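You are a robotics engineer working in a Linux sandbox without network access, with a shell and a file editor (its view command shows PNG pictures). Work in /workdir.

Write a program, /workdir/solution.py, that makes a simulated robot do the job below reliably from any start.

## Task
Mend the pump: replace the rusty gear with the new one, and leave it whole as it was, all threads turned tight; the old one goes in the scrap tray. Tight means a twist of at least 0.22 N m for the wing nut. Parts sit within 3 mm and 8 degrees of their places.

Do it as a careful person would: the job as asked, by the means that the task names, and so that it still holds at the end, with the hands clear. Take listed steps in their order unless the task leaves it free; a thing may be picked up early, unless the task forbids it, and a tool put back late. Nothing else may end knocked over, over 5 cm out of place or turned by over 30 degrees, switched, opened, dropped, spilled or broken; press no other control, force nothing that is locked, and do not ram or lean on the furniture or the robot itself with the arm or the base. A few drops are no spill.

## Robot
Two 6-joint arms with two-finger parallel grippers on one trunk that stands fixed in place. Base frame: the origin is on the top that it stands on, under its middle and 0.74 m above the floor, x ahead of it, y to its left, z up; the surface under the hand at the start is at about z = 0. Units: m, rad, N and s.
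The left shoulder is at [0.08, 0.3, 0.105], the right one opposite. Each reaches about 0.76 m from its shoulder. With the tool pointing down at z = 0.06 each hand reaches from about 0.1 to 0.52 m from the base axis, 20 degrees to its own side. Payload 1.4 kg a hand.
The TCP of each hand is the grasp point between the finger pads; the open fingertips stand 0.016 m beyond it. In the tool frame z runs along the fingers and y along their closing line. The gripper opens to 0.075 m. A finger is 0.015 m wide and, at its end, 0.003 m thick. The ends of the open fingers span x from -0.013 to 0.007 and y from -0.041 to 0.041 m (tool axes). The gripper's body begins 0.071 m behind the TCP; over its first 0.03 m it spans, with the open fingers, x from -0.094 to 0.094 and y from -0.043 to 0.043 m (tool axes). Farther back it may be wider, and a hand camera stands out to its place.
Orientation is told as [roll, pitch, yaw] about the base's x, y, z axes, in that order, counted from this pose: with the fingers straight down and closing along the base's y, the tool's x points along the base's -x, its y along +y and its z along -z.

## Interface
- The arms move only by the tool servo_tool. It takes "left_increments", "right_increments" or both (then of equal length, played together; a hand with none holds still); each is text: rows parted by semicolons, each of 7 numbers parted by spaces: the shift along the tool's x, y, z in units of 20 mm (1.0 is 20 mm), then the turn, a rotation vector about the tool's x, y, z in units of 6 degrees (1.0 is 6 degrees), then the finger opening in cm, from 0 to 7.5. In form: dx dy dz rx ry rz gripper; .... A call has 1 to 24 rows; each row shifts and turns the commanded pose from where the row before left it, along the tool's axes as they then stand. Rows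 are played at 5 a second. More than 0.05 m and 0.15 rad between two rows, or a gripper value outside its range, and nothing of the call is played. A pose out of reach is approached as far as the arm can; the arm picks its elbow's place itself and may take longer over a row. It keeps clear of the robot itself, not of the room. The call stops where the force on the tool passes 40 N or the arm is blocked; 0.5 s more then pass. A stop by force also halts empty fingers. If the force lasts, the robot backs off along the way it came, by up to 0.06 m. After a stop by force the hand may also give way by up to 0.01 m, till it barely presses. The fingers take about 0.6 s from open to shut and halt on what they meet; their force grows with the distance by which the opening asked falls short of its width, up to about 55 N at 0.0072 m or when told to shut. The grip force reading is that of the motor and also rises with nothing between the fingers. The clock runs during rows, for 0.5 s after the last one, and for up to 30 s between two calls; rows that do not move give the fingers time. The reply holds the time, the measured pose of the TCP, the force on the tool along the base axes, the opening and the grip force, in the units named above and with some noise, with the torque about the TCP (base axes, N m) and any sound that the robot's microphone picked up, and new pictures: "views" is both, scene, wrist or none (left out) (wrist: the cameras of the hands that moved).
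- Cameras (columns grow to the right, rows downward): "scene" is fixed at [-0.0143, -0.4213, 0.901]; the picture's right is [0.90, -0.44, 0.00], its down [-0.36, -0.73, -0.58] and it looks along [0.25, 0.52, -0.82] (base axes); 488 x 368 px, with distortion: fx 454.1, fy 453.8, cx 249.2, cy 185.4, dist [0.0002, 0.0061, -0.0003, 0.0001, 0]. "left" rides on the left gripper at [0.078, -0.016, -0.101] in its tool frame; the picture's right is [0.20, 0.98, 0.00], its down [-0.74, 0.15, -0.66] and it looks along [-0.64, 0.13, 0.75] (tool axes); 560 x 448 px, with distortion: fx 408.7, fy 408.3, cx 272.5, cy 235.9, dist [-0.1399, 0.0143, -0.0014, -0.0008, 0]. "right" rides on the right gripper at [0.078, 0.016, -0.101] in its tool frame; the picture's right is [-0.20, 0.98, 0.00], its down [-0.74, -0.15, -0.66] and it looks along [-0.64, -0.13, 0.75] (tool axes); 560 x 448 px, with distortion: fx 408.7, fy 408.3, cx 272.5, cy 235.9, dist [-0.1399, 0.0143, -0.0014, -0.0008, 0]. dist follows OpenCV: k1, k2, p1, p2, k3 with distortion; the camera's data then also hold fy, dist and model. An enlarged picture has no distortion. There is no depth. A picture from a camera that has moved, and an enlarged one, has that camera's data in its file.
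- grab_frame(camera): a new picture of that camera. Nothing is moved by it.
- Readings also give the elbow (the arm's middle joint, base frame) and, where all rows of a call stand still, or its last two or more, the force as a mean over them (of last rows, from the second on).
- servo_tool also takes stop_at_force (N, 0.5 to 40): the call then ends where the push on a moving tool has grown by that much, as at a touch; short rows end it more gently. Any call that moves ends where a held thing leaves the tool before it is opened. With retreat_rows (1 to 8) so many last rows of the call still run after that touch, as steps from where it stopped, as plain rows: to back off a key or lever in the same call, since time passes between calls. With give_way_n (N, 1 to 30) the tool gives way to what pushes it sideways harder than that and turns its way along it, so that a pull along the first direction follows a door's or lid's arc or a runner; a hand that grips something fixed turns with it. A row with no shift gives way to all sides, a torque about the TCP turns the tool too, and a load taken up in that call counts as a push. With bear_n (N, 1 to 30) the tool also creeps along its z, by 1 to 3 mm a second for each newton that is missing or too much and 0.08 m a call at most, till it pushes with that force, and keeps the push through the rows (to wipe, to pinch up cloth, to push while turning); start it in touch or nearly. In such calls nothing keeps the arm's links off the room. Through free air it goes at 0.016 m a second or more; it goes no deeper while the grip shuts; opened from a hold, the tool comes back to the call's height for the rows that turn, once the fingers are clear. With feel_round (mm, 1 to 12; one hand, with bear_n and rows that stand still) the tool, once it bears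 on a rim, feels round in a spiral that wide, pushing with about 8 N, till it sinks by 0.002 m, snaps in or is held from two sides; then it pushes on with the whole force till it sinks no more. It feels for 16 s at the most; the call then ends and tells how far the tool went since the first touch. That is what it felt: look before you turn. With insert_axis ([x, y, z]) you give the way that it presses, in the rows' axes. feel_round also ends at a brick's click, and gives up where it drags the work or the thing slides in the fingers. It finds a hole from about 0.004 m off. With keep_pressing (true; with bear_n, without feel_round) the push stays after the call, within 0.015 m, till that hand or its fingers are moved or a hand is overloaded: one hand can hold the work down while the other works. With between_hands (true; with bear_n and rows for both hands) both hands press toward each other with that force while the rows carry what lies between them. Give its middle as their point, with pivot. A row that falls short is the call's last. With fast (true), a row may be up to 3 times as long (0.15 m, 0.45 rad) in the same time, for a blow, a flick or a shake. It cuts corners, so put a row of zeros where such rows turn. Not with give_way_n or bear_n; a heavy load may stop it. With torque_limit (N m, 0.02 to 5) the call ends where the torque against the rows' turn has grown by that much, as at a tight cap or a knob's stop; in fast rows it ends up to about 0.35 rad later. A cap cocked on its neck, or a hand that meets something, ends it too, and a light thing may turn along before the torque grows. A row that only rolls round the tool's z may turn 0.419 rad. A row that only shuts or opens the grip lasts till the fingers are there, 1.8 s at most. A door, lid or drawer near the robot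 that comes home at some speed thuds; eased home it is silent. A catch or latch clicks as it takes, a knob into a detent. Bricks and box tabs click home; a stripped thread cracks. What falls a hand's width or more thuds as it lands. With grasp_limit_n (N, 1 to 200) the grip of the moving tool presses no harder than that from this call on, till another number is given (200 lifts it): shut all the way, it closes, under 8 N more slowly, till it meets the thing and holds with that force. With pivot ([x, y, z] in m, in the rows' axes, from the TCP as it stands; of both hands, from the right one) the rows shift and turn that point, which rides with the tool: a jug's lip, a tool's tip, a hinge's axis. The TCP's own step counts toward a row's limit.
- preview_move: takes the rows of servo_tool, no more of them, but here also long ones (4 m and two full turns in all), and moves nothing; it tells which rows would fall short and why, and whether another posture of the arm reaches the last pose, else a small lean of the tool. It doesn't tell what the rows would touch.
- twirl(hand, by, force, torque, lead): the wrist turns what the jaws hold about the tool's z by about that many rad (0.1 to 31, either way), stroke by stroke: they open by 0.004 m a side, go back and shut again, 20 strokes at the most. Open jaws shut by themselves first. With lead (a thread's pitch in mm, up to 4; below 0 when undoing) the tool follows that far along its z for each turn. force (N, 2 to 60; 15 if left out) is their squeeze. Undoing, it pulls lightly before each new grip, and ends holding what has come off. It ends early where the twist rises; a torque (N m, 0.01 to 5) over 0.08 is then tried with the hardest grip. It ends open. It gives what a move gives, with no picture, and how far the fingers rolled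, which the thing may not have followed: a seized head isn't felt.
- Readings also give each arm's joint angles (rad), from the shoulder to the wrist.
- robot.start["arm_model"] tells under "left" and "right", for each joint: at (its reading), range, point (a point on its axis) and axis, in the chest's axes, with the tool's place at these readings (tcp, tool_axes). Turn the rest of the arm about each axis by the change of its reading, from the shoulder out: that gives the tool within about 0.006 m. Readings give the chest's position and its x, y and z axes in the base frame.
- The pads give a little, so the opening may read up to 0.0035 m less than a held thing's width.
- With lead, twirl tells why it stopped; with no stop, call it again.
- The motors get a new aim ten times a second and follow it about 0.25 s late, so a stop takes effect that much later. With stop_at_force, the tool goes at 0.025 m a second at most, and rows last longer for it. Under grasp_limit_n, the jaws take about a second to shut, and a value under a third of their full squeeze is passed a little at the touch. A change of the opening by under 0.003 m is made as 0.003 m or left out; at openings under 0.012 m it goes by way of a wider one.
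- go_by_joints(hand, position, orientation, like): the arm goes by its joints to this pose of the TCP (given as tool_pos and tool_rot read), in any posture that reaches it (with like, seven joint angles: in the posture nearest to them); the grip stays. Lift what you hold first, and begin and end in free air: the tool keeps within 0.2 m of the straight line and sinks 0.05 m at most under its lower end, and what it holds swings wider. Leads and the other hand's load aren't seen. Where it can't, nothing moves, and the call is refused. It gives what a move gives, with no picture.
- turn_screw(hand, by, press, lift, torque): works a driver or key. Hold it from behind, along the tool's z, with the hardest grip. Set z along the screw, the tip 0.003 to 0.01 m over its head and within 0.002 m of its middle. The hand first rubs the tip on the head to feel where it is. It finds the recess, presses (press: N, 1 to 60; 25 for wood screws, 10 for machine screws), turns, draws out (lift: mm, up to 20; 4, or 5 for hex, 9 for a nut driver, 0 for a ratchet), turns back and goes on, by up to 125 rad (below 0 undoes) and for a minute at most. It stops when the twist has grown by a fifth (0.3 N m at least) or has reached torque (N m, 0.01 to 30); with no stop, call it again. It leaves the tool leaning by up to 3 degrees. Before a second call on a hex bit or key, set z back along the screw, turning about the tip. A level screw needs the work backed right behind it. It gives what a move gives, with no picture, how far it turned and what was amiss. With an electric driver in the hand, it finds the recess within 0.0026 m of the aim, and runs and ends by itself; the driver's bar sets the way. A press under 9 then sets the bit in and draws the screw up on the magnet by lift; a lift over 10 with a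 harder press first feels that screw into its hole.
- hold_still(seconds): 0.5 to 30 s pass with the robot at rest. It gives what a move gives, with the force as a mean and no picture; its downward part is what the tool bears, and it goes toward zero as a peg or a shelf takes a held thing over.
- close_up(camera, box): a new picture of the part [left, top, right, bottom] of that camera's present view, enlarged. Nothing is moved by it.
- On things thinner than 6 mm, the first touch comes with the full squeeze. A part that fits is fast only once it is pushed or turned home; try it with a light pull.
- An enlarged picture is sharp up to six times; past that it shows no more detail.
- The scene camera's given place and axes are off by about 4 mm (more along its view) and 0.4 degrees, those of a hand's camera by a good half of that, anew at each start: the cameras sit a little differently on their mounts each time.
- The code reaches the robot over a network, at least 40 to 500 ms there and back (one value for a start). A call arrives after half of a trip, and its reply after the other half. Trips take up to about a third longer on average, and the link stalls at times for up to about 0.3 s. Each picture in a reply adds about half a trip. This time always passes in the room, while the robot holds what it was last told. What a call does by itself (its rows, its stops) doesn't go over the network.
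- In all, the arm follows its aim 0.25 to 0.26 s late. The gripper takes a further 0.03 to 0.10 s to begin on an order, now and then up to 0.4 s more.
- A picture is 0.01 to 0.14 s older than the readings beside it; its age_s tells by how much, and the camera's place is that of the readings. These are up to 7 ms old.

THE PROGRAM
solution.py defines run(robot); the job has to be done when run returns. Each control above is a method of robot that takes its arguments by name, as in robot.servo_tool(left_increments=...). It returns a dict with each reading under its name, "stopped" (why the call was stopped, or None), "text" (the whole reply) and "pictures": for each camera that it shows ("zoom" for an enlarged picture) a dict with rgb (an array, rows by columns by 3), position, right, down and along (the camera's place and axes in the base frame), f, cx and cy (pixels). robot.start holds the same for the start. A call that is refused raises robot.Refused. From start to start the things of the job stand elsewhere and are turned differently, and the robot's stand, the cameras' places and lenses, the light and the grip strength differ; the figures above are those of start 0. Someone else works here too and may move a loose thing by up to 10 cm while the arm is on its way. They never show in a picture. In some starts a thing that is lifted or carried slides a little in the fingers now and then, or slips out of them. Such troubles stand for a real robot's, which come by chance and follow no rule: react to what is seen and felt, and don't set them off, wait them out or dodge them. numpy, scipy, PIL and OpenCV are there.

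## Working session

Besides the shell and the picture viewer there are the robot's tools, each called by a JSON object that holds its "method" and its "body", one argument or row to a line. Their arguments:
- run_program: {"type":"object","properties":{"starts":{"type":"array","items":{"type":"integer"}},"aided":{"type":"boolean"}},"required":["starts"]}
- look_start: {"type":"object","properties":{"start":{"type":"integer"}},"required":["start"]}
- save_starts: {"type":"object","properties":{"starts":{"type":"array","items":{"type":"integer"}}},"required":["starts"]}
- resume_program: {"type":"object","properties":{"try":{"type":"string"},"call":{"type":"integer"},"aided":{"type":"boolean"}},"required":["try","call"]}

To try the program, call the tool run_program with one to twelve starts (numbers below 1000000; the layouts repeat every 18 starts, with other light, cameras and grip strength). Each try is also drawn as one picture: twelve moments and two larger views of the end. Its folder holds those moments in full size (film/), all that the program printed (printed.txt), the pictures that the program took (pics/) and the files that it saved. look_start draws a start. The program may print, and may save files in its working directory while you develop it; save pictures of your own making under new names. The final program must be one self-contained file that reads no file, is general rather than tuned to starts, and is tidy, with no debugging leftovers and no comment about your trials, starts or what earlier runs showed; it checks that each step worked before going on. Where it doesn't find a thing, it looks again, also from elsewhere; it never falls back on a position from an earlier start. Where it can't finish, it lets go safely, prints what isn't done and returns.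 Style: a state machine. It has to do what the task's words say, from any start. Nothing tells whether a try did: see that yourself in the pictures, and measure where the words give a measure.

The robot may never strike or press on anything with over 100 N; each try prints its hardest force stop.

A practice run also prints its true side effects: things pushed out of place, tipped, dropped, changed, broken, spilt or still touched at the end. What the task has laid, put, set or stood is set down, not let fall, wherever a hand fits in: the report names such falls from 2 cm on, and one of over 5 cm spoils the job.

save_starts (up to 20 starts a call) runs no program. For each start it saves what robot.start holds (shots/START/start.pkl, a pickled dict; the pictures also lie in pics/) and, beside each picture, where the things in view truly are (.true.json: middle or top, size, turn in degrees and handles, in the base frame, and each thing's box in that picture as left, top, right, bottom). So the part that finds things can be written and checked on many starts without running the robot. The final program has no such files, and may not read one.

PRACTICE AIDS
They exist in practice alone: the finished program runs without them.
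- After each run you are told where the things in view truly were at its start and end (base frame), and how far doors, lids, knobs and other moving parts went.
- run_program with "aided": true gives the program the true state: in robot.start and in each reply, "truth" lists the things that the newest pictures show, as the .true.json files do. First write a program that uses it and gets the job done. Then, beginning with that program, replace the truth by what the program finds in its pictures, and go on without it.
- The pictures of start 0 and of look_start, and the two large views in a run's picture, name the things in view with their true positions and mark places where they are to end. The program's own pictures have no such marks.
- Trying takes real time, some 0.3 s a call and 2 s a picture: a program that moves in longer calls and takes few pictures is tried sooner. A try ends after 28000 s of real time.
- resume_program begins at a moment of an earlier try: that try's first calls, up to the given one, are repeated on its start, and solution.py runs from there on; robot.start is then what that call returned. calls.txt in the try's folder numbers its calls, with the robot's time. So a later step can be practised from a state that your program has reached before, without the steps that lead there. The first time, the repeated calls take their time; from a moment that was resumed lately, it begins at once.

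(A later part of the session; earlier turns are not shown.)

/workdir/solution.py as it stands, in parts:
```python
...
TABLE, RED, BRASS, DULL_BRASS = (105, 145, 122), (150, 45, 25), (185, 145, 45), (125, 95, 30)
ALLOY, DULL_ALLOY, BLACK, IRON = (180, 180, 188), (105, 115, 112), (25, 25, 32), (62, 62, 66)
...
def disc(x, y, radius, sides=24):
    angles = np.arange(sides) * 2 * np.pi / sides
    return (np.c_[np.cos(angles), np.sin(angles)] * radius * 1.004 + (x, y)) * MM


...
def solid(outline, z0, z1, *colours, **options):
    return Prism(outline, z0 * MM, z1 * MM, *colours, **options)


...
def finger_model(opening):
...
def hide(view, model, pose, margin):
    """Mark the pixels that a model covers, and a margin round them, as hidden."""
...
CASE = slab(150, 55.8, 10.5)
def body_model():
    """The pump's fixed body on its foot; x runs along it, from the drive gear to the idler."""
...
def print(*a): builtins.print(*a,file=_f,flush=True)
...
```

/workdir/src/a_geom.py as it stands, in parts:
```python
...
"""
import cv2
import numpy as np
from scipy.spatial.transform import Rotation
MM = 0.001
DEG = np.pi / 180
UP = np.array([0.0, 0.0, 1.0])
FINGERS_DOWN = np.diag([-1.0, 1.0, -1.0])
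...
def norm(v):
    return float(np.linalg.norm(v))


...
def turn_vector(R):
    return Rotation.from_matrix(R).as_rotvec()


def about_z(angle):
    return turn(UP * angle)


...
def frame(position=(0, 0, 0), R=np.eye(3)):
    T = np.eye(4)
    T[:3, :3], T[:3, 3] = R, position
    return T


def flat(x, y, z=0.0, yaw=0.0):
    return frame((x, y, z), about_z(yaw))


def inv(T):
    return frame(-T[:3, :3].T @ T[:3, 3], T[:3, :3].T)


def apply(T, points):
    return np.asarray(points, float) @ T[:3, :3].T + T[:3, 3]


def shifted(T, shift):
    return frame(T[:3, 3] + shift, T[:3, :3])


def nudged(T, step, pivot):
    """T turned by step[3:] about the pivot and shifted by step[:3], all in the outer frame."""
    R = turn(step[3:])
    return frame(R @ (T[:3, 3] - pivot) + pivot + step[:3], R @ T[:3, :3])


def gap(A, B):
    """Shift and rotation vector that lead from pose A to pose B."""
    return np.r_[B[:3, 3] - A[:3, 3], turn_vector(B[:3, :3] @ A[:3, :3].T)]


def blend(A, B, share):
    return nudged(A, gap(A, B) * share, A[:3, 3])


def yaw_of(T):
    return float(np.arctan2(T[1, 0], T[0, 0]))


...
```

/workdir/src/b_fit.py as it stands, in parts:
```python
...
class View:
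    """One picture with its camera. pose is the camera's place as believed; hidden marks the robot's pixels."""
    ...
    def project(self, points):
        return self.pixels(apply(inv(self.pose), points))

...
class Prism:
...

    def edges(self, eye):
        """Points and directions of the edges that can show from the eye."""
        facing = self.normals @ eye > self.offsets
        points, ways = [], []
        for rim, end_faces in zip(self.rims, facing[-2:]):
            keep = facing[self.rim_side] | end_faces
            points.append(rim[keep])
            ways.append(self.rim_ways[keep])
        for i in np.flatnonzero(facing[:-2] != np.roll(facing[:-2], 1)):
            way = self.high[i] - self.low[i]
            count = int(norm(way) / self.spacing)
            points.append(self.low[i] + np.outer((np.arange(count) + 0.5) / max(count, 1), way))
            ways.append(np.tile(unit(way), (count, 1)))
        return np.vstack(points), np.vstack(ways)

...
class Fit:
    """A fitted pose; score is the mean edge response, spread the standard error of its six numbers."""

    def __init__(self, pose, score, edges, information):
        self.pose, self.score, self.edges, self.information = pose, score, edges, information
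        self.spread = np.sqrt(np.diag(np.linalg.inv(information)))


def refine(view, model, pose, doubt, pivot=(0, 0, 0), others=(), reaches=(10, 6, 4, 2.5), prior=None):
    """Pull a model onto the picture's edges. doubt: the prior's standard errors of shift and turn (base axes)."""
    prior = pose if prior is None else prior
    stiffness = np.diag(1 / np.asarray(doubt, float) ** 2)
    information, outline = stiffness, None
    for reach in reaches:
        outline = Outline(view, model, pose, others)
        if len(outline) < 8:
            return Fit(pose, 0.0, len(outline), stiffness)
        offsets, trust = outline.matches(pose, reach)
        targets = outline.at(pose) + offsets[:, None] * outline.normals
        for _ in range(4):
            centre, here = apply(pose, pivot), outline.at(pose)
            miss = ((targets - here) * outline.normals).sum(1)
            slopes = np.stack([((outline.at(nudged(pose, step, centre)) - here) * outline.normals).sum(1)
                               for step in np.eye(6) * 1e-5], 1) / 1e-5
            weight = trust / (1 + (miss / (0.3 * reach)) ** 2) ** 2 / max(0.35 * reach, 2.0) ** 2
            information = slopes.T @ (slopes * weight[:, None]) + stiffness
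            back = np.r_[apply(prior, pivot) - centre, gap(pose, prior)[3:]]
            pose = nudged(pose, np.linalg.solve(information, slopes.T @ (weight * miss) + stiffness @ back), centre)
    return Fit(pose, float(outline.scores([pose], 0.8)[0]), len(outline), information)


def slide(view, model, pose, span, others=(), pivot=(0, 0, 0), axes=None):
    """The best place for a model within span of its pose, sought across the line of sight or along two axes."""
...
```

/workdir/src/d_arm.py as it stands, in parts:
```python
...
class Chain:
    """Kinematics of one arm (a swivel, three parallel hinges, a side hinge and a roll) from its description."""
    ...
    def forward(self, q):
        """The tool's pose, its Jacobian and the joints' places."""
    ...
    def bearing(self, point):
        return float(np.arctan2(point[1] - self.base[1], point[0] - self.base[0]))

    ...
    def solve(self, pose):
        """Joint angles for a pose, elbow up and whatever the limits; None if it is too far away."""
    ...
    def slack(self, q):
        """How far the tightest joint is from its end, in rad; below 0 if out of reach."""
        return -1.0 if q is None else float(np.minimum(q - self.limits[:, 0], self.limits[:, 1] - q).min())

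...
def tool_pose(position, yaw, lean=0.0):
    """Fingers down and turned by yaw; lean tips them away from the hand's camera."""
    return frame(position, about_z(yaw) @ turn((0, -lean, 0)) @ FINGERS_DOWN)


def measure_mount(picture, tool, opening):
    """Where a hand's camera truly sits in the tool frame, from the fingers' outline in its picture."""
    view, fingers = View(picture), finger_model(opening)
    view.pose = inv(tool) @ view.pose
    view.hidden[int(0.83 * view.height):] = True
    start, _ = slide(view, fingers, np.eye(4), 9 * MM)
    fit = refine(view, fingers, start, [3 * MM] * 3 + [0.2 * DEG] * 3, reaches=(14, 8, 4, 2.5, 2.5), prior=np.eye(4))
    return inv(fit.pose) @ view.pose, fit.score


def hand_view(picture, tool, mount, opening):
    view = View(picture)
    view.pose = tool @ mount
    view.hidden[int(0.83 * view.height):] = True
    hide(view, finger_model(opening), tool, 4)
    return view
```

View /workdir/tmp/a.png

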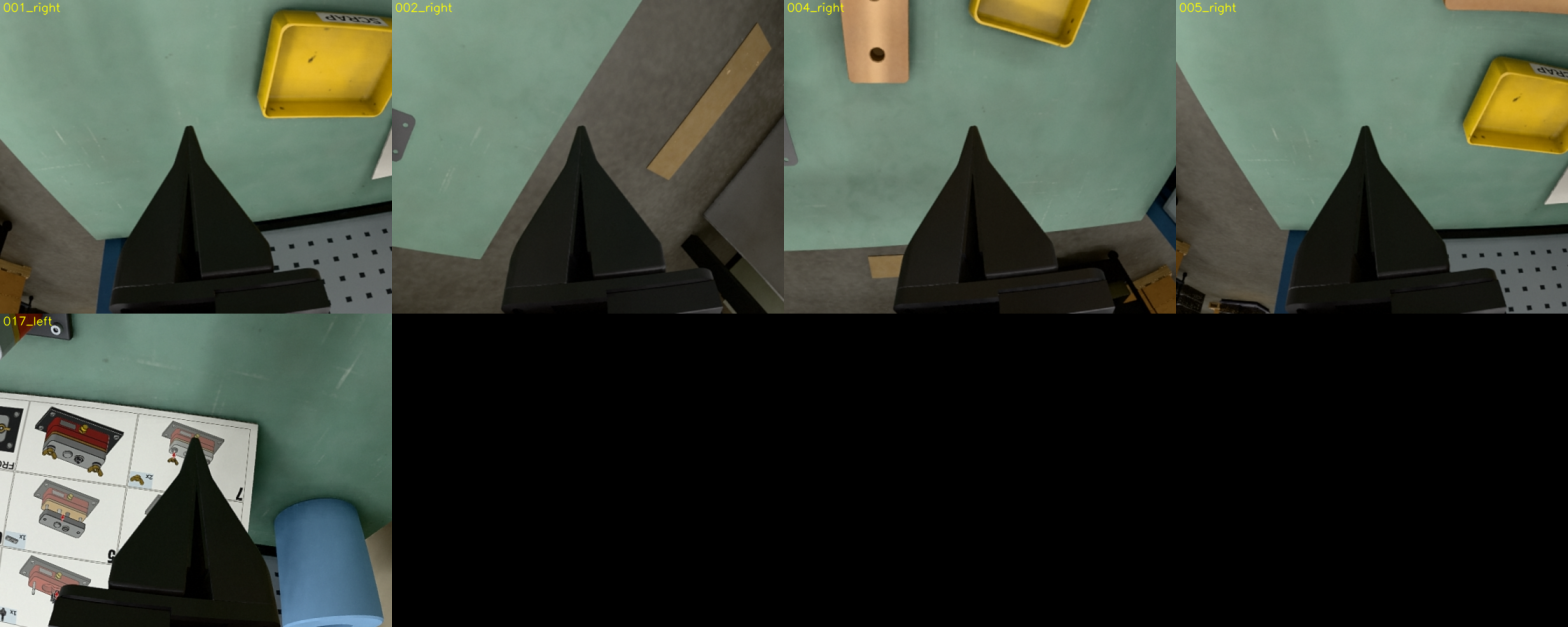

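```bash
cd /workdir
python3 - <<'EOF'
s=open('src/b_fit.py').read()
s=s.replace('''    """Pull a model onto the picture's edges. doubt: the prior's standard errors of shift and turn (base axes)."""
    prior = pose if prior is None else prior
    stiffness = np.diag(1 / np.asarray(doubt, float) ** 2)
''','''    """Pull a model onto the picture's edges. doubt: the prior's covariance of shift and turn (base axes)."""
    prior = pose if prior is None else prior
    stiffness = np.linalg.inv(doubt)
''')
s=s.replace('''def refine(''','''def spread(shift, angle, axes=np.eye(3)):
    """A covariance of shift and turn from their standard errors (mm and degrees) along these axes."""
    scaled = np.kron(np.eye(2), axes) * np.r_[np.ones(3) * shift * MM, np.ones(3) * angle * DEG]
    return scaled @ scaled.T


def refine(''')
s=s.replace('''    """A fitted pose; score is the mean edge response, spread the standard error of its six numbers."""

    def __init__(self, pose, score, edges, information):
        self.pose, self.score, self.edges, self.information = pose, score, edges, information
        self.spread = np.sqrt(np.diag(np.linalg.inv(information)))
''','''    """A fitted pose with its mean edge response, its number of edge points and its covariance."""

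    def __init__(self, pose, score, edges, information):
        self.pose, self.score, self.edges, self.doubt = pose, score, edges, np.linalg.inv(information)
''')
s=s.replace('''    def edges(self, eye):''','''    def moved(self, T):
        other = copy.copy(self)
        other.low, other.high, other.middle = apply(T, self.low), apply(T, self.high), apply(T, self.middle)
        other.rims, other.rim_ways = [apply(T, rim) for rim in self.rims], self.rim_ways @ T[:3, :3].T
        other.normals = self.normals @ T[:3, :3].T
        other.offsets = self.offsets + other.normals @ T[:3, 3]
        return other

    def clearance(self, points):
        """About how far each point lies outside; below 0 within."""
        return (points @ self.normals.T - self.offsets).max(-1)

    def edges(self, eye):''')
open('src/b_fit.py','w').write(s)
s=open('src/a_geom.py').read()
s=s.replace("import cv2\n","import copy\n\nimport cv2\n")
open('src/a_geom.py','w').write(s)
s=open('src/d_arm.py').read()
s=s.replace("[3 * MM] * 3 + [0.2 * DEG] * 3","spread(3, 0.2)")
s=s[:s.index('def hand_view')].rstrip()+'\n'
open('src/d_arm.py','w').write(s)
EOF
cat > src/e_hand.py <<'EOF'


WIDE = 75 * MM


class Hand:
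    """An arm with its gripper and camera. It takes and gives true poses, and learns what its readings are off by.

    errors holds six joint offsets, a shift of the base, a shift of the tool, and what is left at this posture.
    """
    LOCAL = spread(0.9, 0.3)

    def __init__(self, robot, side):
        self.robot, self.side = robot, side
        self.chain = Chain(robot.start, side)
        self.errors, self.read = np.zeros(18), None
        self.note(robot.start)
        self.opening = min(self.width, WIDE)
        self.mount, self.mount_score = measure_mount(robot.start['pictures'][side], self.read, self.width)
        roots = np.diag(np.r_[np.multiply((1, 0.9, 0.7, 2.2, 1.7, 3), DEG), np.multiply((6, 6, 3, 1.3, 1, 1), MM), np.zeros(6)])
        roots[6:9, :6] = -self.slopes()[:3, :6] @ roots[:6, :6]
        self.doubt = roots @ roots.T
        self.doubt[12:, 12:] = self.LOCAL
        self.errors[8:10] = -2 * MM, -1.9 * MM

    def note(self, reply):
        def value(name):
            return np.array(reply[self.side + '_' + name])
        before = self.read
        self.read = frame(value('tool_pos'), Rotation.from_euler('xyz', value('tool_rot')).as_matrix() @ FINGERS_DOWN)
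        self.angles = self.chain.solve(self.read)
        if self.angles is None:
            self.angles = value('joint angles')[self.chain.joints]
        self.width, self.force, self.torque = float(value('width')), value('force'), value('ft_torque')
        self.stopped, self.picture = reply.get('stopped'), reply.get('pictures', {}).get(self.side)
        if before is not None:
            way = gap(before, self.read)
            kept = 0.9 * np.exp(-norm(way[:3]) / 0.15 - norm(way[3:]) / 1.5)
            self.errors[12:] *= kept
            self.doubt[12:] *= kept
            self.doubt[:, 12:] *= kept
            self.doubt[12:, 12:] += (1 - kept ** 2) * self.LOCAL

    def pose_at(self, angles):
        T = self.chain.forward(angles + self.errors[:6])[0]
        T = shifted(T, self.errors[6:9] + T[:3, :3] @ self.errors[9:12])
        return nudged(T, self.errors[12:], T[:3, 3])

    @property
    def pose(self):
        return self.pose_at(self.angles)

    def angles_for(self, pose):
        T = nudged(pose, -self.errors[12:], pose[:3, 3])
        angles = self.chain.solve(shifted(T, -self.errors[6:9] - T[:3, :3] @ self.errors[9:12]))
        return None if angles is None else angles - self.errors[:6]

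    def room(self, *poses):
        """How far the joints stay from their ends at all these poses; below 0 if one is out of reach."""
        return min(self.chain.slack(self.angles_for(pose)) for pose in poses)

    def slopes(self):
        """How the true pose changes with the errors."""
        T, jacobian, _ = self.chain.forward(self.angles + self.errors[:6])
        return np.hstack([jacobian, np.eye(6)[:, :3], np.vstack([T[:3, :3], np.zeros((3, 3))]), np.eye(6)])

    def view(self):
        if self.picture is None:
            self.picture = self.robot.grab_frame(camera=self.side)['pictures'][self.side]
        return self.view_of(self.picture, self.pose, self.width)

    def view_of(self, picture, pose, width):
        view = View(picture)
        view.pose = pose @ self.mount
        view.hidden[int(0.83 * view.height):] = True
        hide(view, finger_model(width), pose, 4)
        return view

    def sight(self, model, pose, others=()):
        """Correct the errors by a look at something whose pose is known; tells whether it was seen."""
        view, slopes, here = self.view(), self.slopes(), self.pose
        doubt = slopes @ self.doubt @ slopes.T
        middle = np.mean([prism.middle for prism in model], 0)
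        span = 3 * np.sqrt(np.trace(doubt[:3, :3]) + np.trace(doubt[3:, 3:]) * norm(apply(pose, middle) - here[:3, 3]) ** 2)
        start, _ = slide(view, model, pose, span + 3 * MM, others, middle)
        fit = refine(view, model, start, doubt, apply(inv(pose), here[:3, 3]), others, (12, 8, 5, 3, 2.5), pose)
        if fit.score < 0.38 or fit.edges < 60:
            return False
        gain = self.doubt @ slopes.T @ np.linalg.inv(doubt)
        self.errors += gain @ gap(here, pose @ inv(fit.pose) @ here)
        self.doubt += gain @ (fit.doubt - doubt) @ gain.T
        return True

    def play(self, steps, look=False, **options):
        """Play steps of (joint angles, opening); None keeps either as it is. Tells why it stopped, if it did."""
        for first in range(0, len(steps), 24):
            before, rows = self.read, []
            for angles, opening in steps[first:first + 24]:
                after = before if angles is None else self.chain.forward(angles)[0]
                self.opening = self.opening if opening is None else float(np.clip(opening, 0, WIDE))
                move, before = inv(before) @ after, after
                rows.append(np.r_[move[:3, 3] / 0.02, turn_vector(move[:3, :3]) / (6 * DEG), self.opening * 100])
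            options[self.side + '_increments'] = ';'.join(' '.join('%.4f' % value for value in row) for row in rows)
            if look and first + 24 >= len(steps):
                options['views'] = 'wrist'
            self.note(self.robot.servo_tool(**options))
            if self.stopped:
                break
        return self.stopped

    def steps(self, poses, opening=None):
        """Steps through these poses, each brought within the joints' ranges."""
        steps = []
        for pose in poses:
            angles = self.angles_for(pose)
            if angles is not None:
                steps.append((np.clip(angles, self.chain.limits[:, 0] + 0.004, self.chain.limits[:, 1] - 0.004), opening))
        return steps

    def line(self, start, end, stride=25 * MM, angle=0.1):
        way = gap(start, end)
        count = int(np.ceil(max(norm(way[:3]) / stride, norm(way[3:]) / angle, 1)))
        return [blend(start, end, (i + 1) / count) for i in range(count)]

    def sweep(self, start, end):
        """Joint angles for rows that go evenly from one posture to another."""
        count = 1
        while True:
            way = np.linspace(start, end, count + 1)
            poses = [self.chain.forward(angles)[0] for angles in way]
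            moves = np.array([gap(a, b) for a, b in zip(poses, poses[1:])])
            excess = max(np.linalg.norm(moves[:, :3], axis=1).max() / 0.032, np.linalg.norm(moves[:, 3:], axis=1).max() / 0.12)
            if excess <= 1:
                return list(way[1:])
            count = int(count * excess) + 1

    def move(self, pose, opening=None, stride=25 * MM, **options):
        return self.play(self.steps(self.line(self.pose, pose, stride), opening), **options)

    def settle(self, pose, within=0.7 * MM, tries=3):
        """Work off what the soft joints have left undone."""
        for _ in range(tries):
            miss = gap(self.pose, pose)
            if norm(miss[:3]) < within and norm(miss[3:]) < within / 0.08:
                break
            self.move(pose)

    def grip(self, opening, rows=2, **options):
        return self.play([(None, opening)] * rows, **options)
EOF
cat > dev/dbg.py <<'EOF'


import pickle, builtins
np.set_printoptions(precision=4, suppress=True, linewidth=170)
LOG=[]; _f=open('log.txt','w')
def log(*a): builtins.print(*a,file=_f,flush=True)
def save(): pickle.dump(LOG,open('log.pkl','wb'))
def mmd(v): return np.round(np.asarray(v)*([1e3]*3+[1/DEG]*3)[:len(v)],1)
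def show(T): return '%s y%.1f t%.1f'%(mmd(T[:3,3]),yaw_of(T)/DEG,np.arccos(abs(T[2,2]).clip(0,1))/DEG)
NCALL=[0]
class Spy:
    def __init__(s,robot): s.r=robot; s.start=robot.start; s.Refused=robot.Refused; s.last=robot.start
    def __getattr__(s,name):
        def call(**kw):
            NCALL[0]+=1; r=getattr(s.r,name)(**kw); s.last=r
            if 'truth' in r: s.truth=r['truth']
            return r
        return call
_play=Hand.play
def play(s,steps,look=False,**kw):
    o=dict(kw); r=_play(s,steps,look,**kw); L=s.robot.last
    extra=[l for l in L['text'].split('\n') if not l.startswith(('t:','left_','right_','chest','left joints','right joints'))]
    log('#%d %s t=%.1f n%d'%(NCALL[0],s.side[0],L['t'],len(steps)),show(s.pose@frame(R=FINGERS_DOWN)),'F',s.force,'T',s.torque,'w%.1f/%.0f'%(s.width*1e3,s.opening*1e3),o or '',(r or '')[:90],*extra)
    return r
Hand.play=play
_view=Hand.view
def view(s):
    v=_view(s)
    if not(LOG and LOG[-1].get('picture') is s.picture):
        LOG.append(dict(call=NCALL[0],side=s.side,picture=s.picture,pose=s.pose,read=s.read,width=s.width,mount=s.mount,truth=getattr(s.robot,'truth',None)))
    return v
Hand.view=view
_sight=Hand.sight
def sight(s,*a,**k):
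    T=s.pose; ok=_sight(s,*a,**k); LOG[-1]['pose']=s.pose; log('   sight',ok,mmd(gap(T,s.pose))); return ok
Hand.sight=sight
def tr(robot,*names):
    for t in getattr(robot,'truth',[]):
        if t['name'] in names: log('   TRUE',t['name'],t['centre'],t['yaw'],t['tilt'])
def zoom(robot,name,X,half):
    v=View(robot.start['pictures']['scene']); u=v.project(np.array(X))
    r=robot.close_up(camera='scene',box=[int(u[0]-half*1.3),int(u[1]-half),int(u[0]+half*1.3),int(u[1]+half)])
    cv2.imwrite(name+'.png',r['pictures']['zoom']['rgb'][:,:,::-1]); LOG.append(dict(call=NCALL[0],side='zoom',picture=r['pictures']['zoom'],truth=r.get('truth')))
EOF
cat > dev/e8.py <<'EOF'
def run(robot):
    robot=Spy(robot)
    try: go(robot)
    finally: save()
def go(robot):
    P=flat(.34,.12,0,-np.pi/2); h=Hand(robot,'left')
    parts=dict(plate=[solid(CASE,55,63,BRASS,DULL_BRASS,weight=.5)],cover=[solid(CASE,63,85,ALLOY,DULL_ALLOY),solid(disc(15,0,11.5),85,90,ALLOY,DULL_ALLOY,weight=0), solid(disc(-15,0,11.5),85,90,BLACK)],
        w0=[solid(disc(-62,0,10.6),85,93,BLACK,weight=.5)],w1=[solid(disc(62,0,10.6),85,93,BLACK,weight=.5)])
    def M(): return body_model()+sum(parts.values(),[])
    def sweep(T,g=None,**k): h.play([(q,g) for q in h.sweep(h.angles,h.angles_for(T))],**k)
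    def up(T,z): return shifted(T,UP*(z-T[2,3]))
    def lean_for(p,yaw,zs):
        for l in (0,3,6,9,12,16,20):
            if h.room(*[tool_pose((*p,z),yaw,l*DEG) for z in zs])>.03: return l*DEG
    def views(tag):
        for p,yaw,l in (((.34,.17,.14),-np.pi/2,5),((.28,.14,.15),-.3,10)):
            sweep(tool_pose(p,yaw,l*DEG),0,look=True); h.sight(M(),P)
        sweep(tool_pose((.24,.24,.16),-.5,5*DEG)); zoom(robot,tag,[.34,.12,.06],34)
    def lay(xy,yaw,G,names):
        T=frame((*xy,G[2,3]),about_z(yaw)@G[:3,:3]); sweep(up(T,.135),look=True); h.view()
        h.move(shifted(T,UP*.008)); h.move(shifted(T,-UP*.006),stride=.002,stop_at_force=3,look=True); h.view(); tr(robot,*names)
        h.grip(min(h.width+.02,WIDE),3); h.move(up(T,T[2,3]+.03),look=True); h.view(); h.move(up(T,.13),0,look=True); h.view(); tr(robot,*names)
    sweep(tool_pose((.25,.2,.17),-.7,10*DEG),0,look=True); h.sight(M(),P)
    views('z0')
    for k,x in enumerate((-62,62)):
        p=apply(P,(x*MM,0,0))[:2]; b=h.chain.bearing(p); yaw=-np.pi/2
        l=max(lean_for(p,b+a,(.111,.121)) for a in (-1.57,-.8,0,.8,1.57)); log('lean',l/DEG)
        T=tool_pose((*p,.111),yaw,l); sweep(up(T,.14) if h.room(up(T,.14))>0 else tool_pose((*p,.14),yaw,l+.1),.048,look=True); h.sight(M(),P)
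        h.move(T); h.settle(T); h.sight(M(),P); h.settle(T)
        turned=0
        for n in range(18):
            a=b+np.pi/2-yaw; z=.111+turned/2/np.pi*1.25e-3
            arc=lambda y0,y1,z0,z1,st: [tool_pose((*p,z0+(z1-z0)*u),y0+(y1-y0)*u,l) for u in np.linspace(0,1,int(abs(y1-y0)/st)+2)[1:]]
            z1=z+a/2/np.pi*1.25e-3
            h.play([(None,.012)]*3+h.steps(arc(yaw,yaw+a,z,z1,.3 if n else .12)),fast=True); turned+=a; yaw+=a
            if n%4==0 or n>10: h.view(); tr(robot,'wing nut')
            if turned>12.4*np.pi:
                T=h.pose
                if not h.move(shifted(T,UP*.008),stride=.002,stop_at_force=4): break
                h.move(T)
            h.play([(None,.048)]*2+h.steps(arc(yaw,yaw-np.pi,z1,z1,.36)),fast=True); yaw-=np.pi
        h.view(); tr(robot,'wing nut')
        lay((.2+.06*k,.42),-.2-yaw,tool_pose((0,0,.018),yaw,l),['wing nut'])
    for k,x in enumerate((-62,62)):
        p=apply(P,(x*MM,0,0))[:2]; yaw=h.chain.bearing(p); l=lean_for(p,yaw,(.1,.13)); T=tool_pose((*p,.1025),yaw,l)
        sweep(up(T,.13),.04,look=True); h.sight(M(),P); h.move(T); h.settle(T); h.view()
        h.grip(.018,3,look=True); h.view(); h.move(up(T,.13),stride=.005,look=True); h.view(); del parts['w%d'%k]
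        lay((.32+.06*k,.42),.3-yaw,shifted(T,-UP*.085),['thick washer'])
    views('z1')
    for name,z,spot,zb in (('cover',.083,(.36,.31),.063),('plate',.0725,(.25,.31),.055)):
        p=(.34,.12); yaw=-np.pi/2; l=lean_for(p,yaw,(z,.14)); T=tool_pose((*p,z),yaw,l)
        sweep(up(T,.14),WIDE,look=True); h.sight(M(),P); h.move(up(T,.11),look=True); h.sight(M(),P); h.settle(up(T,.11)); h.move(T,stride=.006,stop_at_force=8); h.settle(T); h.view()
        h.grip(0,3,look=True); h.view(); del parts[name]
        h.move(up(T,z+.015),stride=.003,look=True); h.view(); h.move(up(T,.14),stride=.004,look=True); h.view(); tr(robot,'pump cover','wear plate','drive gear'); zoom(robot,'zh'+name,[.34,.12,.09],34)
        h.move(shifted(up(T,.14),(-.055,0,0)),look=True); h.view()
        lay(spot,0,shifted(T,-UP*zb),['pump cover','wear plate'])
        views('z'+name)
    p=apply(P,(15*MM,0,0))[:2]; T=tool_pose((*p,.077),0,0)
    sweep(up(T,.13),.03,look=True); h.sight(M(),P); h.move(up(T,.105),look=True); h.sight(M(),P); h.move(T,.024,stride=.005,stop_at_force=8); h.settle(T); h.view()
    h.grip(0,3,look=True); h.view(); h.move(up(T,.1),stride=.003,look=True); h.view(); h.move(up(T,.135),stride=.004,look=True); h.view(); zoom(robot,'zg',[.34,.12,.08],30)
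    for t in robot.truth: log(t)
    lay((.17,.17),-.8,shifted(T,-UP*.017),['rusty gear','old gear'])
    views('zopen')
    sweep(tool_pose((.34,.12,.11),-np.pi/2,0),0,look=True); h.sight(M(),P)
EOF
cat > dev/mk.sh <<'EOF'
#!/bin/sh
cd /workdir; cat src/[a-y]_*.py dev/dbg.py "$@" > solution.py; python3 -m py_compile solution.py
EOF
sh dev/mk.sh dev/e8.py
```

```text
(no output)
```

{"method": "run_program", "body": {
  "starts": [43],
  "aided": true
}}

```text
start 43: the program crashed; ended at 91 s after 39 calls; force stops 0; side effects: none; picture: runs/011_start43/film.png
truly, at the start (base frame, m): drive gear middle [0.34, 0.135, 0.058], turned -90.0 degrees; new gear middle [0.163, 0.101, 0.033], turned -170.0 degrees; wear plate middle [0.34, 0.12, 0.059], turned -90.0 degrees; pump cover middle [0.34, 0.12, 0.077], turned -90.0 degrees; thick washer middle [0.34, 0.182, 0.089], turned -90.0 degrees; thick washer middle [0.34, 0.058, 0.089], turned -90.0 degrees; wing nut middle [0.34, 0.182, 0.104], turned -90.0 degrees; wing nut middle [0.34, 0.058, 0.104], turned -90.0 degrees; scrap top [0.458, -0.167, 0.004], turned -67.0 degrees; scrap tray middle [0.458, -0.167, 0.018], turned -67.0 degrees; pump leaflet middle [0.54, 0.162, 0.133], turned -87.0 degrees; gear block middle [0.26, -0.145, 0.013], turned -90.0 degrees; wiper roll middle [0.64, 0.62, 0.095], turned -90.0 degrees
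truly, at the end (base frame, m): drive gear middle [0.34, 0.135, 0.058], turned -90.0 degrees; new gear middle [0.163, 0.101, 0.033], turned -170.0 degrees; wear plate middle [0.34, 0.12, 0.059], turned -90.0 degrees; pump cover middle [0.34, 0.12, 0.077], turned -90.0 degrees; thick washer middle [0.34, 0.182, 0.089], turned -90.0 degrees; thick washer middle [0.34, 0.058, 0.089], turned -90.0 degrees; wing nut middle [0.34, 0.182, 0.109], turned 50.0 degrees; wing nut middle [0.34, 0.058, 0.104], turned -90.0 degrees; scrap top [0.458, -0.167, 0.004], turned -67.0 degrees; scrap tray middle [0.458, -0.167, 0.018], turned -67.0 degrees; pump leaflet middle [0.54, 0.162, 0.133], turned -87.0 degrees; gear block middle [0.26, -0.145, 0.013], turned -90.0 degrees
Traceback (most recent call last):
  File "solution.py", line 690, in run
    try: go(robot)
         ~~^^^^^^^
  File "solution.py", line 722, in go
    h.play([(None,.012)]*3+h.steps(arc(yaw,yaw+a,z,z1,.3 if n else .12)),fast=True); turned+=a; yaw+=a
    ~~~~~~^^^^^^^^^^^^^^^^^^^^^^^^^^^^^^^^^^^^^^^^^^^^^^^^^^^^^^^^^^^^^^^^^^^^^^^^^
  File "solution.py", line 665, in play
    o=dict(kw); r=_play(s,steps,look,**kw); L=s.robot.last
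                  ~~~~~^^^^^^^^^^^^^^^^^^^
  File "solution.py", line 601, in play
    self.note(self.robot.servo_tool(**options))
              ~~~~~~~~~~~~~~~~~~~~~^^^^^^^^^^^
  File "solution.py", line 659, in call
    NCALL[0]+=1; r=getattr(s.r,name)(**kw); s.last=r
                   ~~~~~~~~~~~~~~~~~^^^^^^
Refused: row 4 steps farther than a row can; nothing moved
```

```bash
cd /workdir; cut -c1-210 runs/011_start43/log.txt | sed 's/  */ /g'
```

```text
#1 l t=2.2 n7 [249.9 201.5 168.6] y-39.7 t9.9 F [ 1.8 -1.3 2.1] T [0.04 0. 0.03] w0.0/0 
 sight True [-5. -1.2 3.3 -1.5 0.5 0.9]
#2 l t=4.7 n8 [339.4 166.8 142.4] y-89.9 t5.7 F [-2. 1.2 -0.9] T [ 0.03 -0.05 0.01] w0.0/0 
 sight True [ 1.5 2.3 -0.7 -0. -0.2 0.1]
#3 l t=7.7 n11 [280.6 140.3 149.1] y-18.1 t9.4 F [ 1.7 -1.6 -0.2] T [ 0.01 0.01 -0.02] w0.0/0 
 sight True [ 0.5 -0.5 -0.7 -0.2 0.1 -0.5]
#4 l t=9.4 n4 [239.5 239.5 159.7] y-27.9 t5.7 F [ 1.2 -0.8 1.8] T [-0.02 -0.05 0.02] w0.0/0 
lean 0.0
#6 l t=12.2 n10 [338.6 179.3 139.8] y-89.8 t0.7 F [-2.5 1.8 -0.3] T [0.01 0.01 0.02] w47.8/48 
 sight True [ 0.4 0.6 0.1 -0. -0. 0.2]
#7 l t=13.5 n2 [342.7 179.4 112. ] y-90.1 t0.7 F [ 1.5 -1.2 0.4] T [-0.05 0.01 0.01] w47.8/48 
#8 l t=14.3 n1 [340.1 181.3 108.9] y-90.1 t0.5 F [ 1.3 -2.2 0.9] T [0. 0.01 0.01] w47.8/48 
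#9 l t=15.2 n1 [341.6 181.1 110.6] y-89.9 t1.1 F [ 3.2 -0.5 -0.1] T [-0.01 0. 0. ] w47.8/48 
#10 l t=16.0 n1 [341.5 179.9 110.6] y-90.3 t1.1 F [-1.6 2.2 -1.2] T [-0.01 -0.01 0. ] w47.8/48 
 sight True [ 0.6 -0.2 -0.4 -0. 0.1 -0.1]
#12 l t=17.1 n1 [341.8 179.6 111.1] y-90.4 t0.6 F [0.7 0.9 0.1] T [-0.03 0.02 -0.03] w47.8/48 
#13 l t=17.9 n1 [340.8 180.8 110.4] y-90.1 t0.4 F [-0.3 -1.1 -0.1] T [ 0.01 0.01 -0.04] w47.8/48 
#14 l t=18.7 n1 [340.9 180.9 110.8] y-89.9 t0.5 F [-1.2 0.6 -0.3] T [ 0. -0.01 -0.04] w47.8/48 
#16 l t=25.4 n26 [338.9 184.4 111.2] y67.5 t0.8 F [ 1.2 1.9 -0.1] T [ 0.2 -0.06 -0.07] w14.8/12 {'fast': True} 
 TRUE wing nut [0.34, 0.182, 0.104] 50.0 0
 TRUE wing nut [0.34, 0.058, 0.104] -90.0 0
#18 l t=28.6 n11 [335.9 173.3 113.5] y-111.9 t3.3 F [ 2.8 -2.2 1.7] T [0.04 0.03 0.04] w47.8/48 {'fast': True} 
#19 l t=32.2 n14 [343.9 191.7 110.5] y66.0 t3.2 F [5.2 3.4 1.8] T [ 0.05 0.03 -0.07] w12.0/12 {'fast': True} 
#20 l t=35.2 n11 [334. 167.7 114.3] y-112.1 t4.3 F [ 2.5 -1.2 1.3] T [0.06 0. 0.09] w48.0/48 {'fast': True} 
#21 l t=38.8 n14 [354.7 179.4 112.7] y67.0 t3.6 F [5. 1.5 0.8] T [-0.02 0.02 -0.08] w11.8/12 {'fast': True} 
#22 l t=42.0 n11 [325.4 180.2 113.1] y-112.6 t3.9 F [ 1.7 -1.7 0.8] T [-0.03 0. 0.06] w47.8/48 {'fast': True} 
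#23 l t=45.9 n14 [341.3 189.5 112.9] y66.3 t2.2 F [-1.9 2.7 0. ] T [ 0.06 -0.12 -0.01] w14.2/12 {'fast': True} 
#24 l t=48.9 n11 [335.8 172.3 115.3] y-112.3 t3.1 F [ 2.3 -1.1 1.4] T [-0.03 0.01 0. ] w48.2/48 {'fast': True} 
#25 l t=53.3 n14 [347.4 194.9 110.9] y66.6 t4.3 F [0.1 0.8 0.3] T [ 0.06 -0.02 0. ] w11.6/12 {'fast': True} stopped in row 14 (left hand): the held thing left the tool; the commanded pose is now the stopped i
 TRUE wing nut [0.34, 0.182, 0.106] -133.0 0
 TRUE wing nut [0.34, 0.058, 0.104] -90.0 0
#27 l t=56.6 n11 [338.6 177.2 114.2] y-112.5 t1.3 F [ 3.5 -1.3 -0.2] T [-0.01 0.01 0.04] w47.6/48 {'fast': True} 
#28 l t=60.2 n14 [340.5 185.8 114.7] y66.2 t1.3 F [4.3 0.7 3.3] T [ 0.06 0.06 -0.04] w14.8/12 {'fast': True} 
#29 l t=63.7 n11 [337.4 175. 114.8] y-112.2 t2.7 F [ 1.5 -0.6 0.5] T [ 0. -0.01 0.06] w47.8/48 {'fast': True} 
#30 l t=67.4 n14 [341.7 187.9 114.8] y66.2 t1.8 F [2.8 3.5 3.4] T [-0.02 -0.08 -0.07] w14.6/12 {'fast': True} 
#31 l t=70.8 n11 [338.7 171.7 116. ] y-112.1 t3.0 F [ 1.6 -1.1 0.7] T [0.06 0. 0.04] w47.6/48 {'fast': True} 
#32 l t=75.4 n14 [346. 194.4 113.1] y66.5 t4.2 F [0.4 0.6 0.1] T [ 0.04 -0.04 0.03] w11.6/12 {'fast': True} stopped in row 14 (left hand): the held thing left the tool; the commanded pose is now the stopped i
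#33 l t=78.5 n11 [339.1 178. 116.4] y-112.7 t1.5 F [ 3. -1.8 1.5] T [ 0.02 -0.03 0.05] w47.6/48 {'fast': True} 
#34 l t=82.1 n14 [340.6 185.6 116.3] y66.3 t1.1 F [3.7 2.5 4.7] T [-0.06 0. -0.06] w14.8/12 {'fast': True} 
 TRUE wing nut [0.34, 0.182, 0.109] -131.0 0
 TRUE wing nut [0.34, 0.058, 0.104] -90.0 0
#36 l t=85.7 n11 [337.7 174.6 117.1] y-111.8 t2.4 F [ 2.8 -1.5 0. ] T [0.03 0.03 0.02] w47.8/48 {'fast': True} 
#37 l t=89.3 n14 [341.8 188.9 116.4] y66.2 t2.0 F [4.1 3.6 9.1] T [ 0.09 -0.1 -0.04] w14.4/12 {'fast': True} 
#38 l t=91.1 n11 [342.5 190.5 116.7] y66.2 t2.4 F [0.3 0.6 0.3] T [-0.01 0.02 0. ] w48.2/48 {'fast': True} left hand out of reach, approached as far as the arm can: row 1 (row 1: the arm can't take that pos
```

```bash
cd /workdir; grep -v -e TRUE -e mount runs/007_start1/log.txt | sed 's/  */ /g' | cut -c1-130 | sed -n 8,40p; grep -v -e TRUE -e mount runs/009_start1/log.txt | sed 's/  */ /g' | cut -c1-130 | sed -n 1,16p; sed -n 17,19p runs/011_start43/calls.txt | cut -c1-900; grep -o "left hand out of reach.*" runs/011_start43/log.txt
```

```text
 sight 0.58 611 C [-0.1 0.1 -1.7 0.4 -0.2 -0.2] T [339.4 182.3 110.2]
grip t=10.3 [340. 182.2 112.8] [ -0.3 -0.7 -89.9] F [-1.2 -0.4 1.2] T [ 0. -0.02 -0.06] w 0.0151 27.0 
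roll t=13.3 [340.4 181. 113.5] [ 0.4 0.4 89.5] F [2. 0.4 2.3] T [ 0. -0.13 -0.03] w 0.0148 26.0 
grip t=14.6 [339.9 180.7 113.1] [ 0.6 0.8 89.6] F [ 1.4 -0.6 0.6] T [-0.01 0.01 -0.04] w 0.0478 0.1 
roll t=16.9 [338.7 180.8 113.8] [ -0.8 -0.7 -89.7] F [ 2.5 -1.6 1.1] T [0.05 0.02 0.06] w 0.0478 0.1 
servo t=17.9 [340. 181.2 113.1] [ -0.2 -0.7 -89.7] F [ 0.3 -0.5 0.9] T [-0.03 0.09 0.04] w 0.0478 0.0 
 sight 0.59 629 C [-0.1 -0.1 -1.8 0.4 -0.2 -0.2] T [339.9 181.1 111.3]
grip t=21.4 [339.8 181.7 113.5] [ -0.1 -0.5 -89.8] F [-3.2 1.2 -0.2] T [-0.01 -0.03 0. ] w 0.0148 13.5 
roll t=24.3 [340.7 180.8 114.1] [-0.4 0.8 89.5] F [ 1.5 -0.2 4.5] T [ 0.07 0.04 -0.08] w 0.0148 13.7 
grip t=25.9 [340.6 180.5 114.3] [-0.3 0.9 89.5] F [ 0.1 0.7 -0.3] T [0. 0.03 0.01] w 0.0478 0.1 
roll t=28.3 [340.7 181.9 112.6] [ 0.1 -0.6 -89.9] F [ 3.2 -0.9 1.2] T [0.04 0.04 0.01] w 0.0478 0.1 
servo t=29.3 [340.3 181.8 112.4] [ 0. -0.5 -90. ] F [ 0.7 -0.9 -0.3] T [-0.05 -0.03 -0.03] w 0.0478 0.0 
 sight 0.57 643 C [ 0.6 0.5 -1.8 0.4 -0.3 -0.1] T [340.9 182.3 110.6]
servo t=30.5 [339.4 181.6 114.9] [ -0.4 -0.3 -90.1] F [-0.5 1.6 -0.4] T [ 0.05 0. -0.04] w 0.0478 0.0 
 sight 0.57 625 C [ 0.6 0.6 -1.7 0.4 -0.4 -0.1] T [340. 182.2 113.2]
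grip t=34.0 [339.7 182. 114.8] [ -0.3 -0.3 -90. ] F [0.1 0. 0. ] T [ 0. 0.01 -0.01] w 0.0148 12.9 
roll t=37.0 [340.5 180.5 115.7] [ 0.2 0.2 89.5] F [ 5.1 -1.5 -0.5] T [-0.01 0.08 -0.04] w 0.0148 12.8 
grip t=38.3 [340.6 180.8 115.9] [ 0.1 0.2 89.8] F [ 2.4 -0.3 0.8] T [ 0.02 0.01 -0.04] w 0.0478 0.0 
roll t=40.6 [339. 180.3 115.6] [ -0.4 -0.2 -89.7] F [ 2.5 -2.4 0.6] T [0.01 0.02 0.03] w 0.0478 0.1 
servo t=41.5 [339. 181.5 114.1] [ -0.4 -0.2 -89.7] F [ 1.6 -1.8 0.8] T [0.04 0.03 0.03] w 0.0478 0.0 
 sight 0.58 603 C [-0.3 -0.7 -1.8 0.5 -0.2 -0.3] T [338.7 180.8 112.3]
servo t=42.7 [340.3 183.2 114.6] [ -0.3 -0.3 -90. ] F [ 0.9 -0.4 0.1] T [0.01 0.03 0. ] w 0.0478 0.1 
 sight 0.57 629 C [-0.1 -0.7 -1.7 0.5 -0.3 -0.3] T [340.2 182.5 112.9]
grip t=46.1 [340. 182.7 115.5] [ -0.4 -0.6 -89.9] F [-1.8 1.2 0.3] T [-0.03 -0.06 -0.03] w 0.0151 13.6 
roll t=49.1 [341.2 181.6 116.4] [ 0.4 1.4 89.3] F [ 1.7 -0.9 0.2] T [ 0.05 -0.05 -0.04] w 0.0151 13.7 
grip t=50.4 [340.1 182.6 115.4] [ 0.3 1.3 89.5] F [ 3.2 -0.5 0.6] T [-0.05 0.02 -0.01] w 0.0481 0.1 
roll t=52.7 [340.8 183.4 115.1] [ -0.3 -0.7 -89.7] F [ 3.1 -1.3 0.5] T [0.06 0.01 0.05] w 0.0481 0.1 
servo t=53.7 [340.2 182.4 115.1] [ -0.2 -0.5 -90.2] F [ 2.2 -1.1 0.2] T [-0.03 -0.01 0.02] w 0.0481 0.0 
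 sight 0.56 635 C [ 0.6 0.4 -1.8 0.4 -0.2 0. ] T [340.8 182.8 113.3]
servo t=54.8 [340.3 182.5 114.9] [ -0.2 -0.5 -90.1] F [1.4 0.3 1.7] T [ 0.01 -0.04 0.01] w 0.0481 0.1 
 sight 0.57 638 C [ 0.5 0.3 -1.7 0.4 -0.2 -0.1] T [340.8 182.8 113.2]
grip t=58.2 [339.4 181.9 114.8] [ -0.3 -0.4 -90.2] F [-1.4 1.4 0. ] T [-0.06 -0.04 -0.09] w 0.0151 12.9 
roll t=61.1 [340.9 180.8 115.6] [ 0. 0.8 89.6] F [ 4.3 -1.3 0.3] T [ 0.09 0.05 -0.04] w 0.0151 12.6 
back t=253.6 [338.3 180.5 115.6] [ 0.2 0.3 87.7] F [ 2.9 -1.3 2. ] T [ 0.04 0.04 -0.01] w 0.0484 0.0 
 sight 0.57 236 C [-0.7 -0.1 -0.7 0.6 0.2 -0.1] T [337.6 180.4 114.9]
 t=257.2 [339.4 181.4 115.2] [-0.8 0. 2.6] F [-3.6 1. 0.5] T [-0.04 -0.1 0.03] w 0.0371 55.2 
in t=261.0 [341. 181.6 114.5] [ 0.8 0.1 -146.9] F [ 1.1 -0.7 1.2] T [-0.35 -0.18 0.07] w 0.0374 54.7 left hand out of reach, appro
back t=264.3 [340.2 180.7 114.1] [-0.8 0. 31.8] F [ 3.9 -0.2 0.4] T [ 0.01 0.02 -0.07] w 0.0484 0.1 
 t=266.1 [340.5 181.5 114. ] [-0.7 0.2 2.7] F [-4.6 1.1 -0.1] T [-0.04 -0.02 0.09] w 0.0374 54.6 
in t=269.4 [340.5 182. 113.5] [ 0.7 -0.1 -147.7] F [ 2.3 -3.1 2.3] T [0.11 0.19 0.06] w 0.0374 54.5 left hand out of reach, approa
back t=272.8 [340.5 182. 114.1] [-0.4 0.2 31.9] F [ 3.3 -1.9 0.1] T [ 0.05 0.01 -0.04] w 0.0484 0.1 
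 t=274.5 [341.2 182. 113.7] [-1. -0.4 2.9] F [-2.6 -0.3 1.2] T [0.22 0.07 0.08] w 0.0374 54.9 
in t=277.0 [339.5 181.1 113.2] [ 0.8 -0.4 -147.1] F [ 2. -1.5 2.6] T [-0.19 0. 0.06] w 0.0374 55.1 left hand out of reach, approac
back t=280.3 [341.7 182.4 112.6] [-0.7 0.1 32. ] F [ 2.7 -0.5 1.5] T [ 0.04 -0.02 0.01] w 0.0484 0.0 
 t=282.1 [340.6 180.2 112.1] [-0.9 -1.1 2.5] F [-1.4 0.8 0.5] T [0.1 0.19 0.02] w 0.0374 54.9 
in t=284.6 [339.3 181.1 111.9] [ 0.9 0. -147.3] F [ 1.2 -0.9 5.3] T [-0.17 0.03 0.06] w 0.0374 55.0 left hand out of reach, approa
back t=288.3 [340.7 181.2 111.6] [-0.6 0.1 31.9] F [2.8 0.1 0.5] T [ 0.02 0.02 -0.02] w 0.0484 0.1 
 t=290.1 [340.3 181.2 111.2] [-0.8 -0.2 2.6] F [-0.5 -0.7 -0.1] T [0.17 0.1 0.08] w 0.0374 55.0 
in t=294.1 [339.9 180.9 111. ] [ 0.8 -0.2 -147.3] F [ 2. -0.2 0.8] T [-0.32 -0.16 0.05] w 0.0374 54.7 left hand out of reach, appr
17 25.5 s grab_frame
18 28.6 s servo_tool
19 32.2 s servo_tool
left hand out of reach, approached as far as the arm can: row 1 (row 1: the arm can't take that pose from this posture; short by 0.0 m and 0.052 rad)
```

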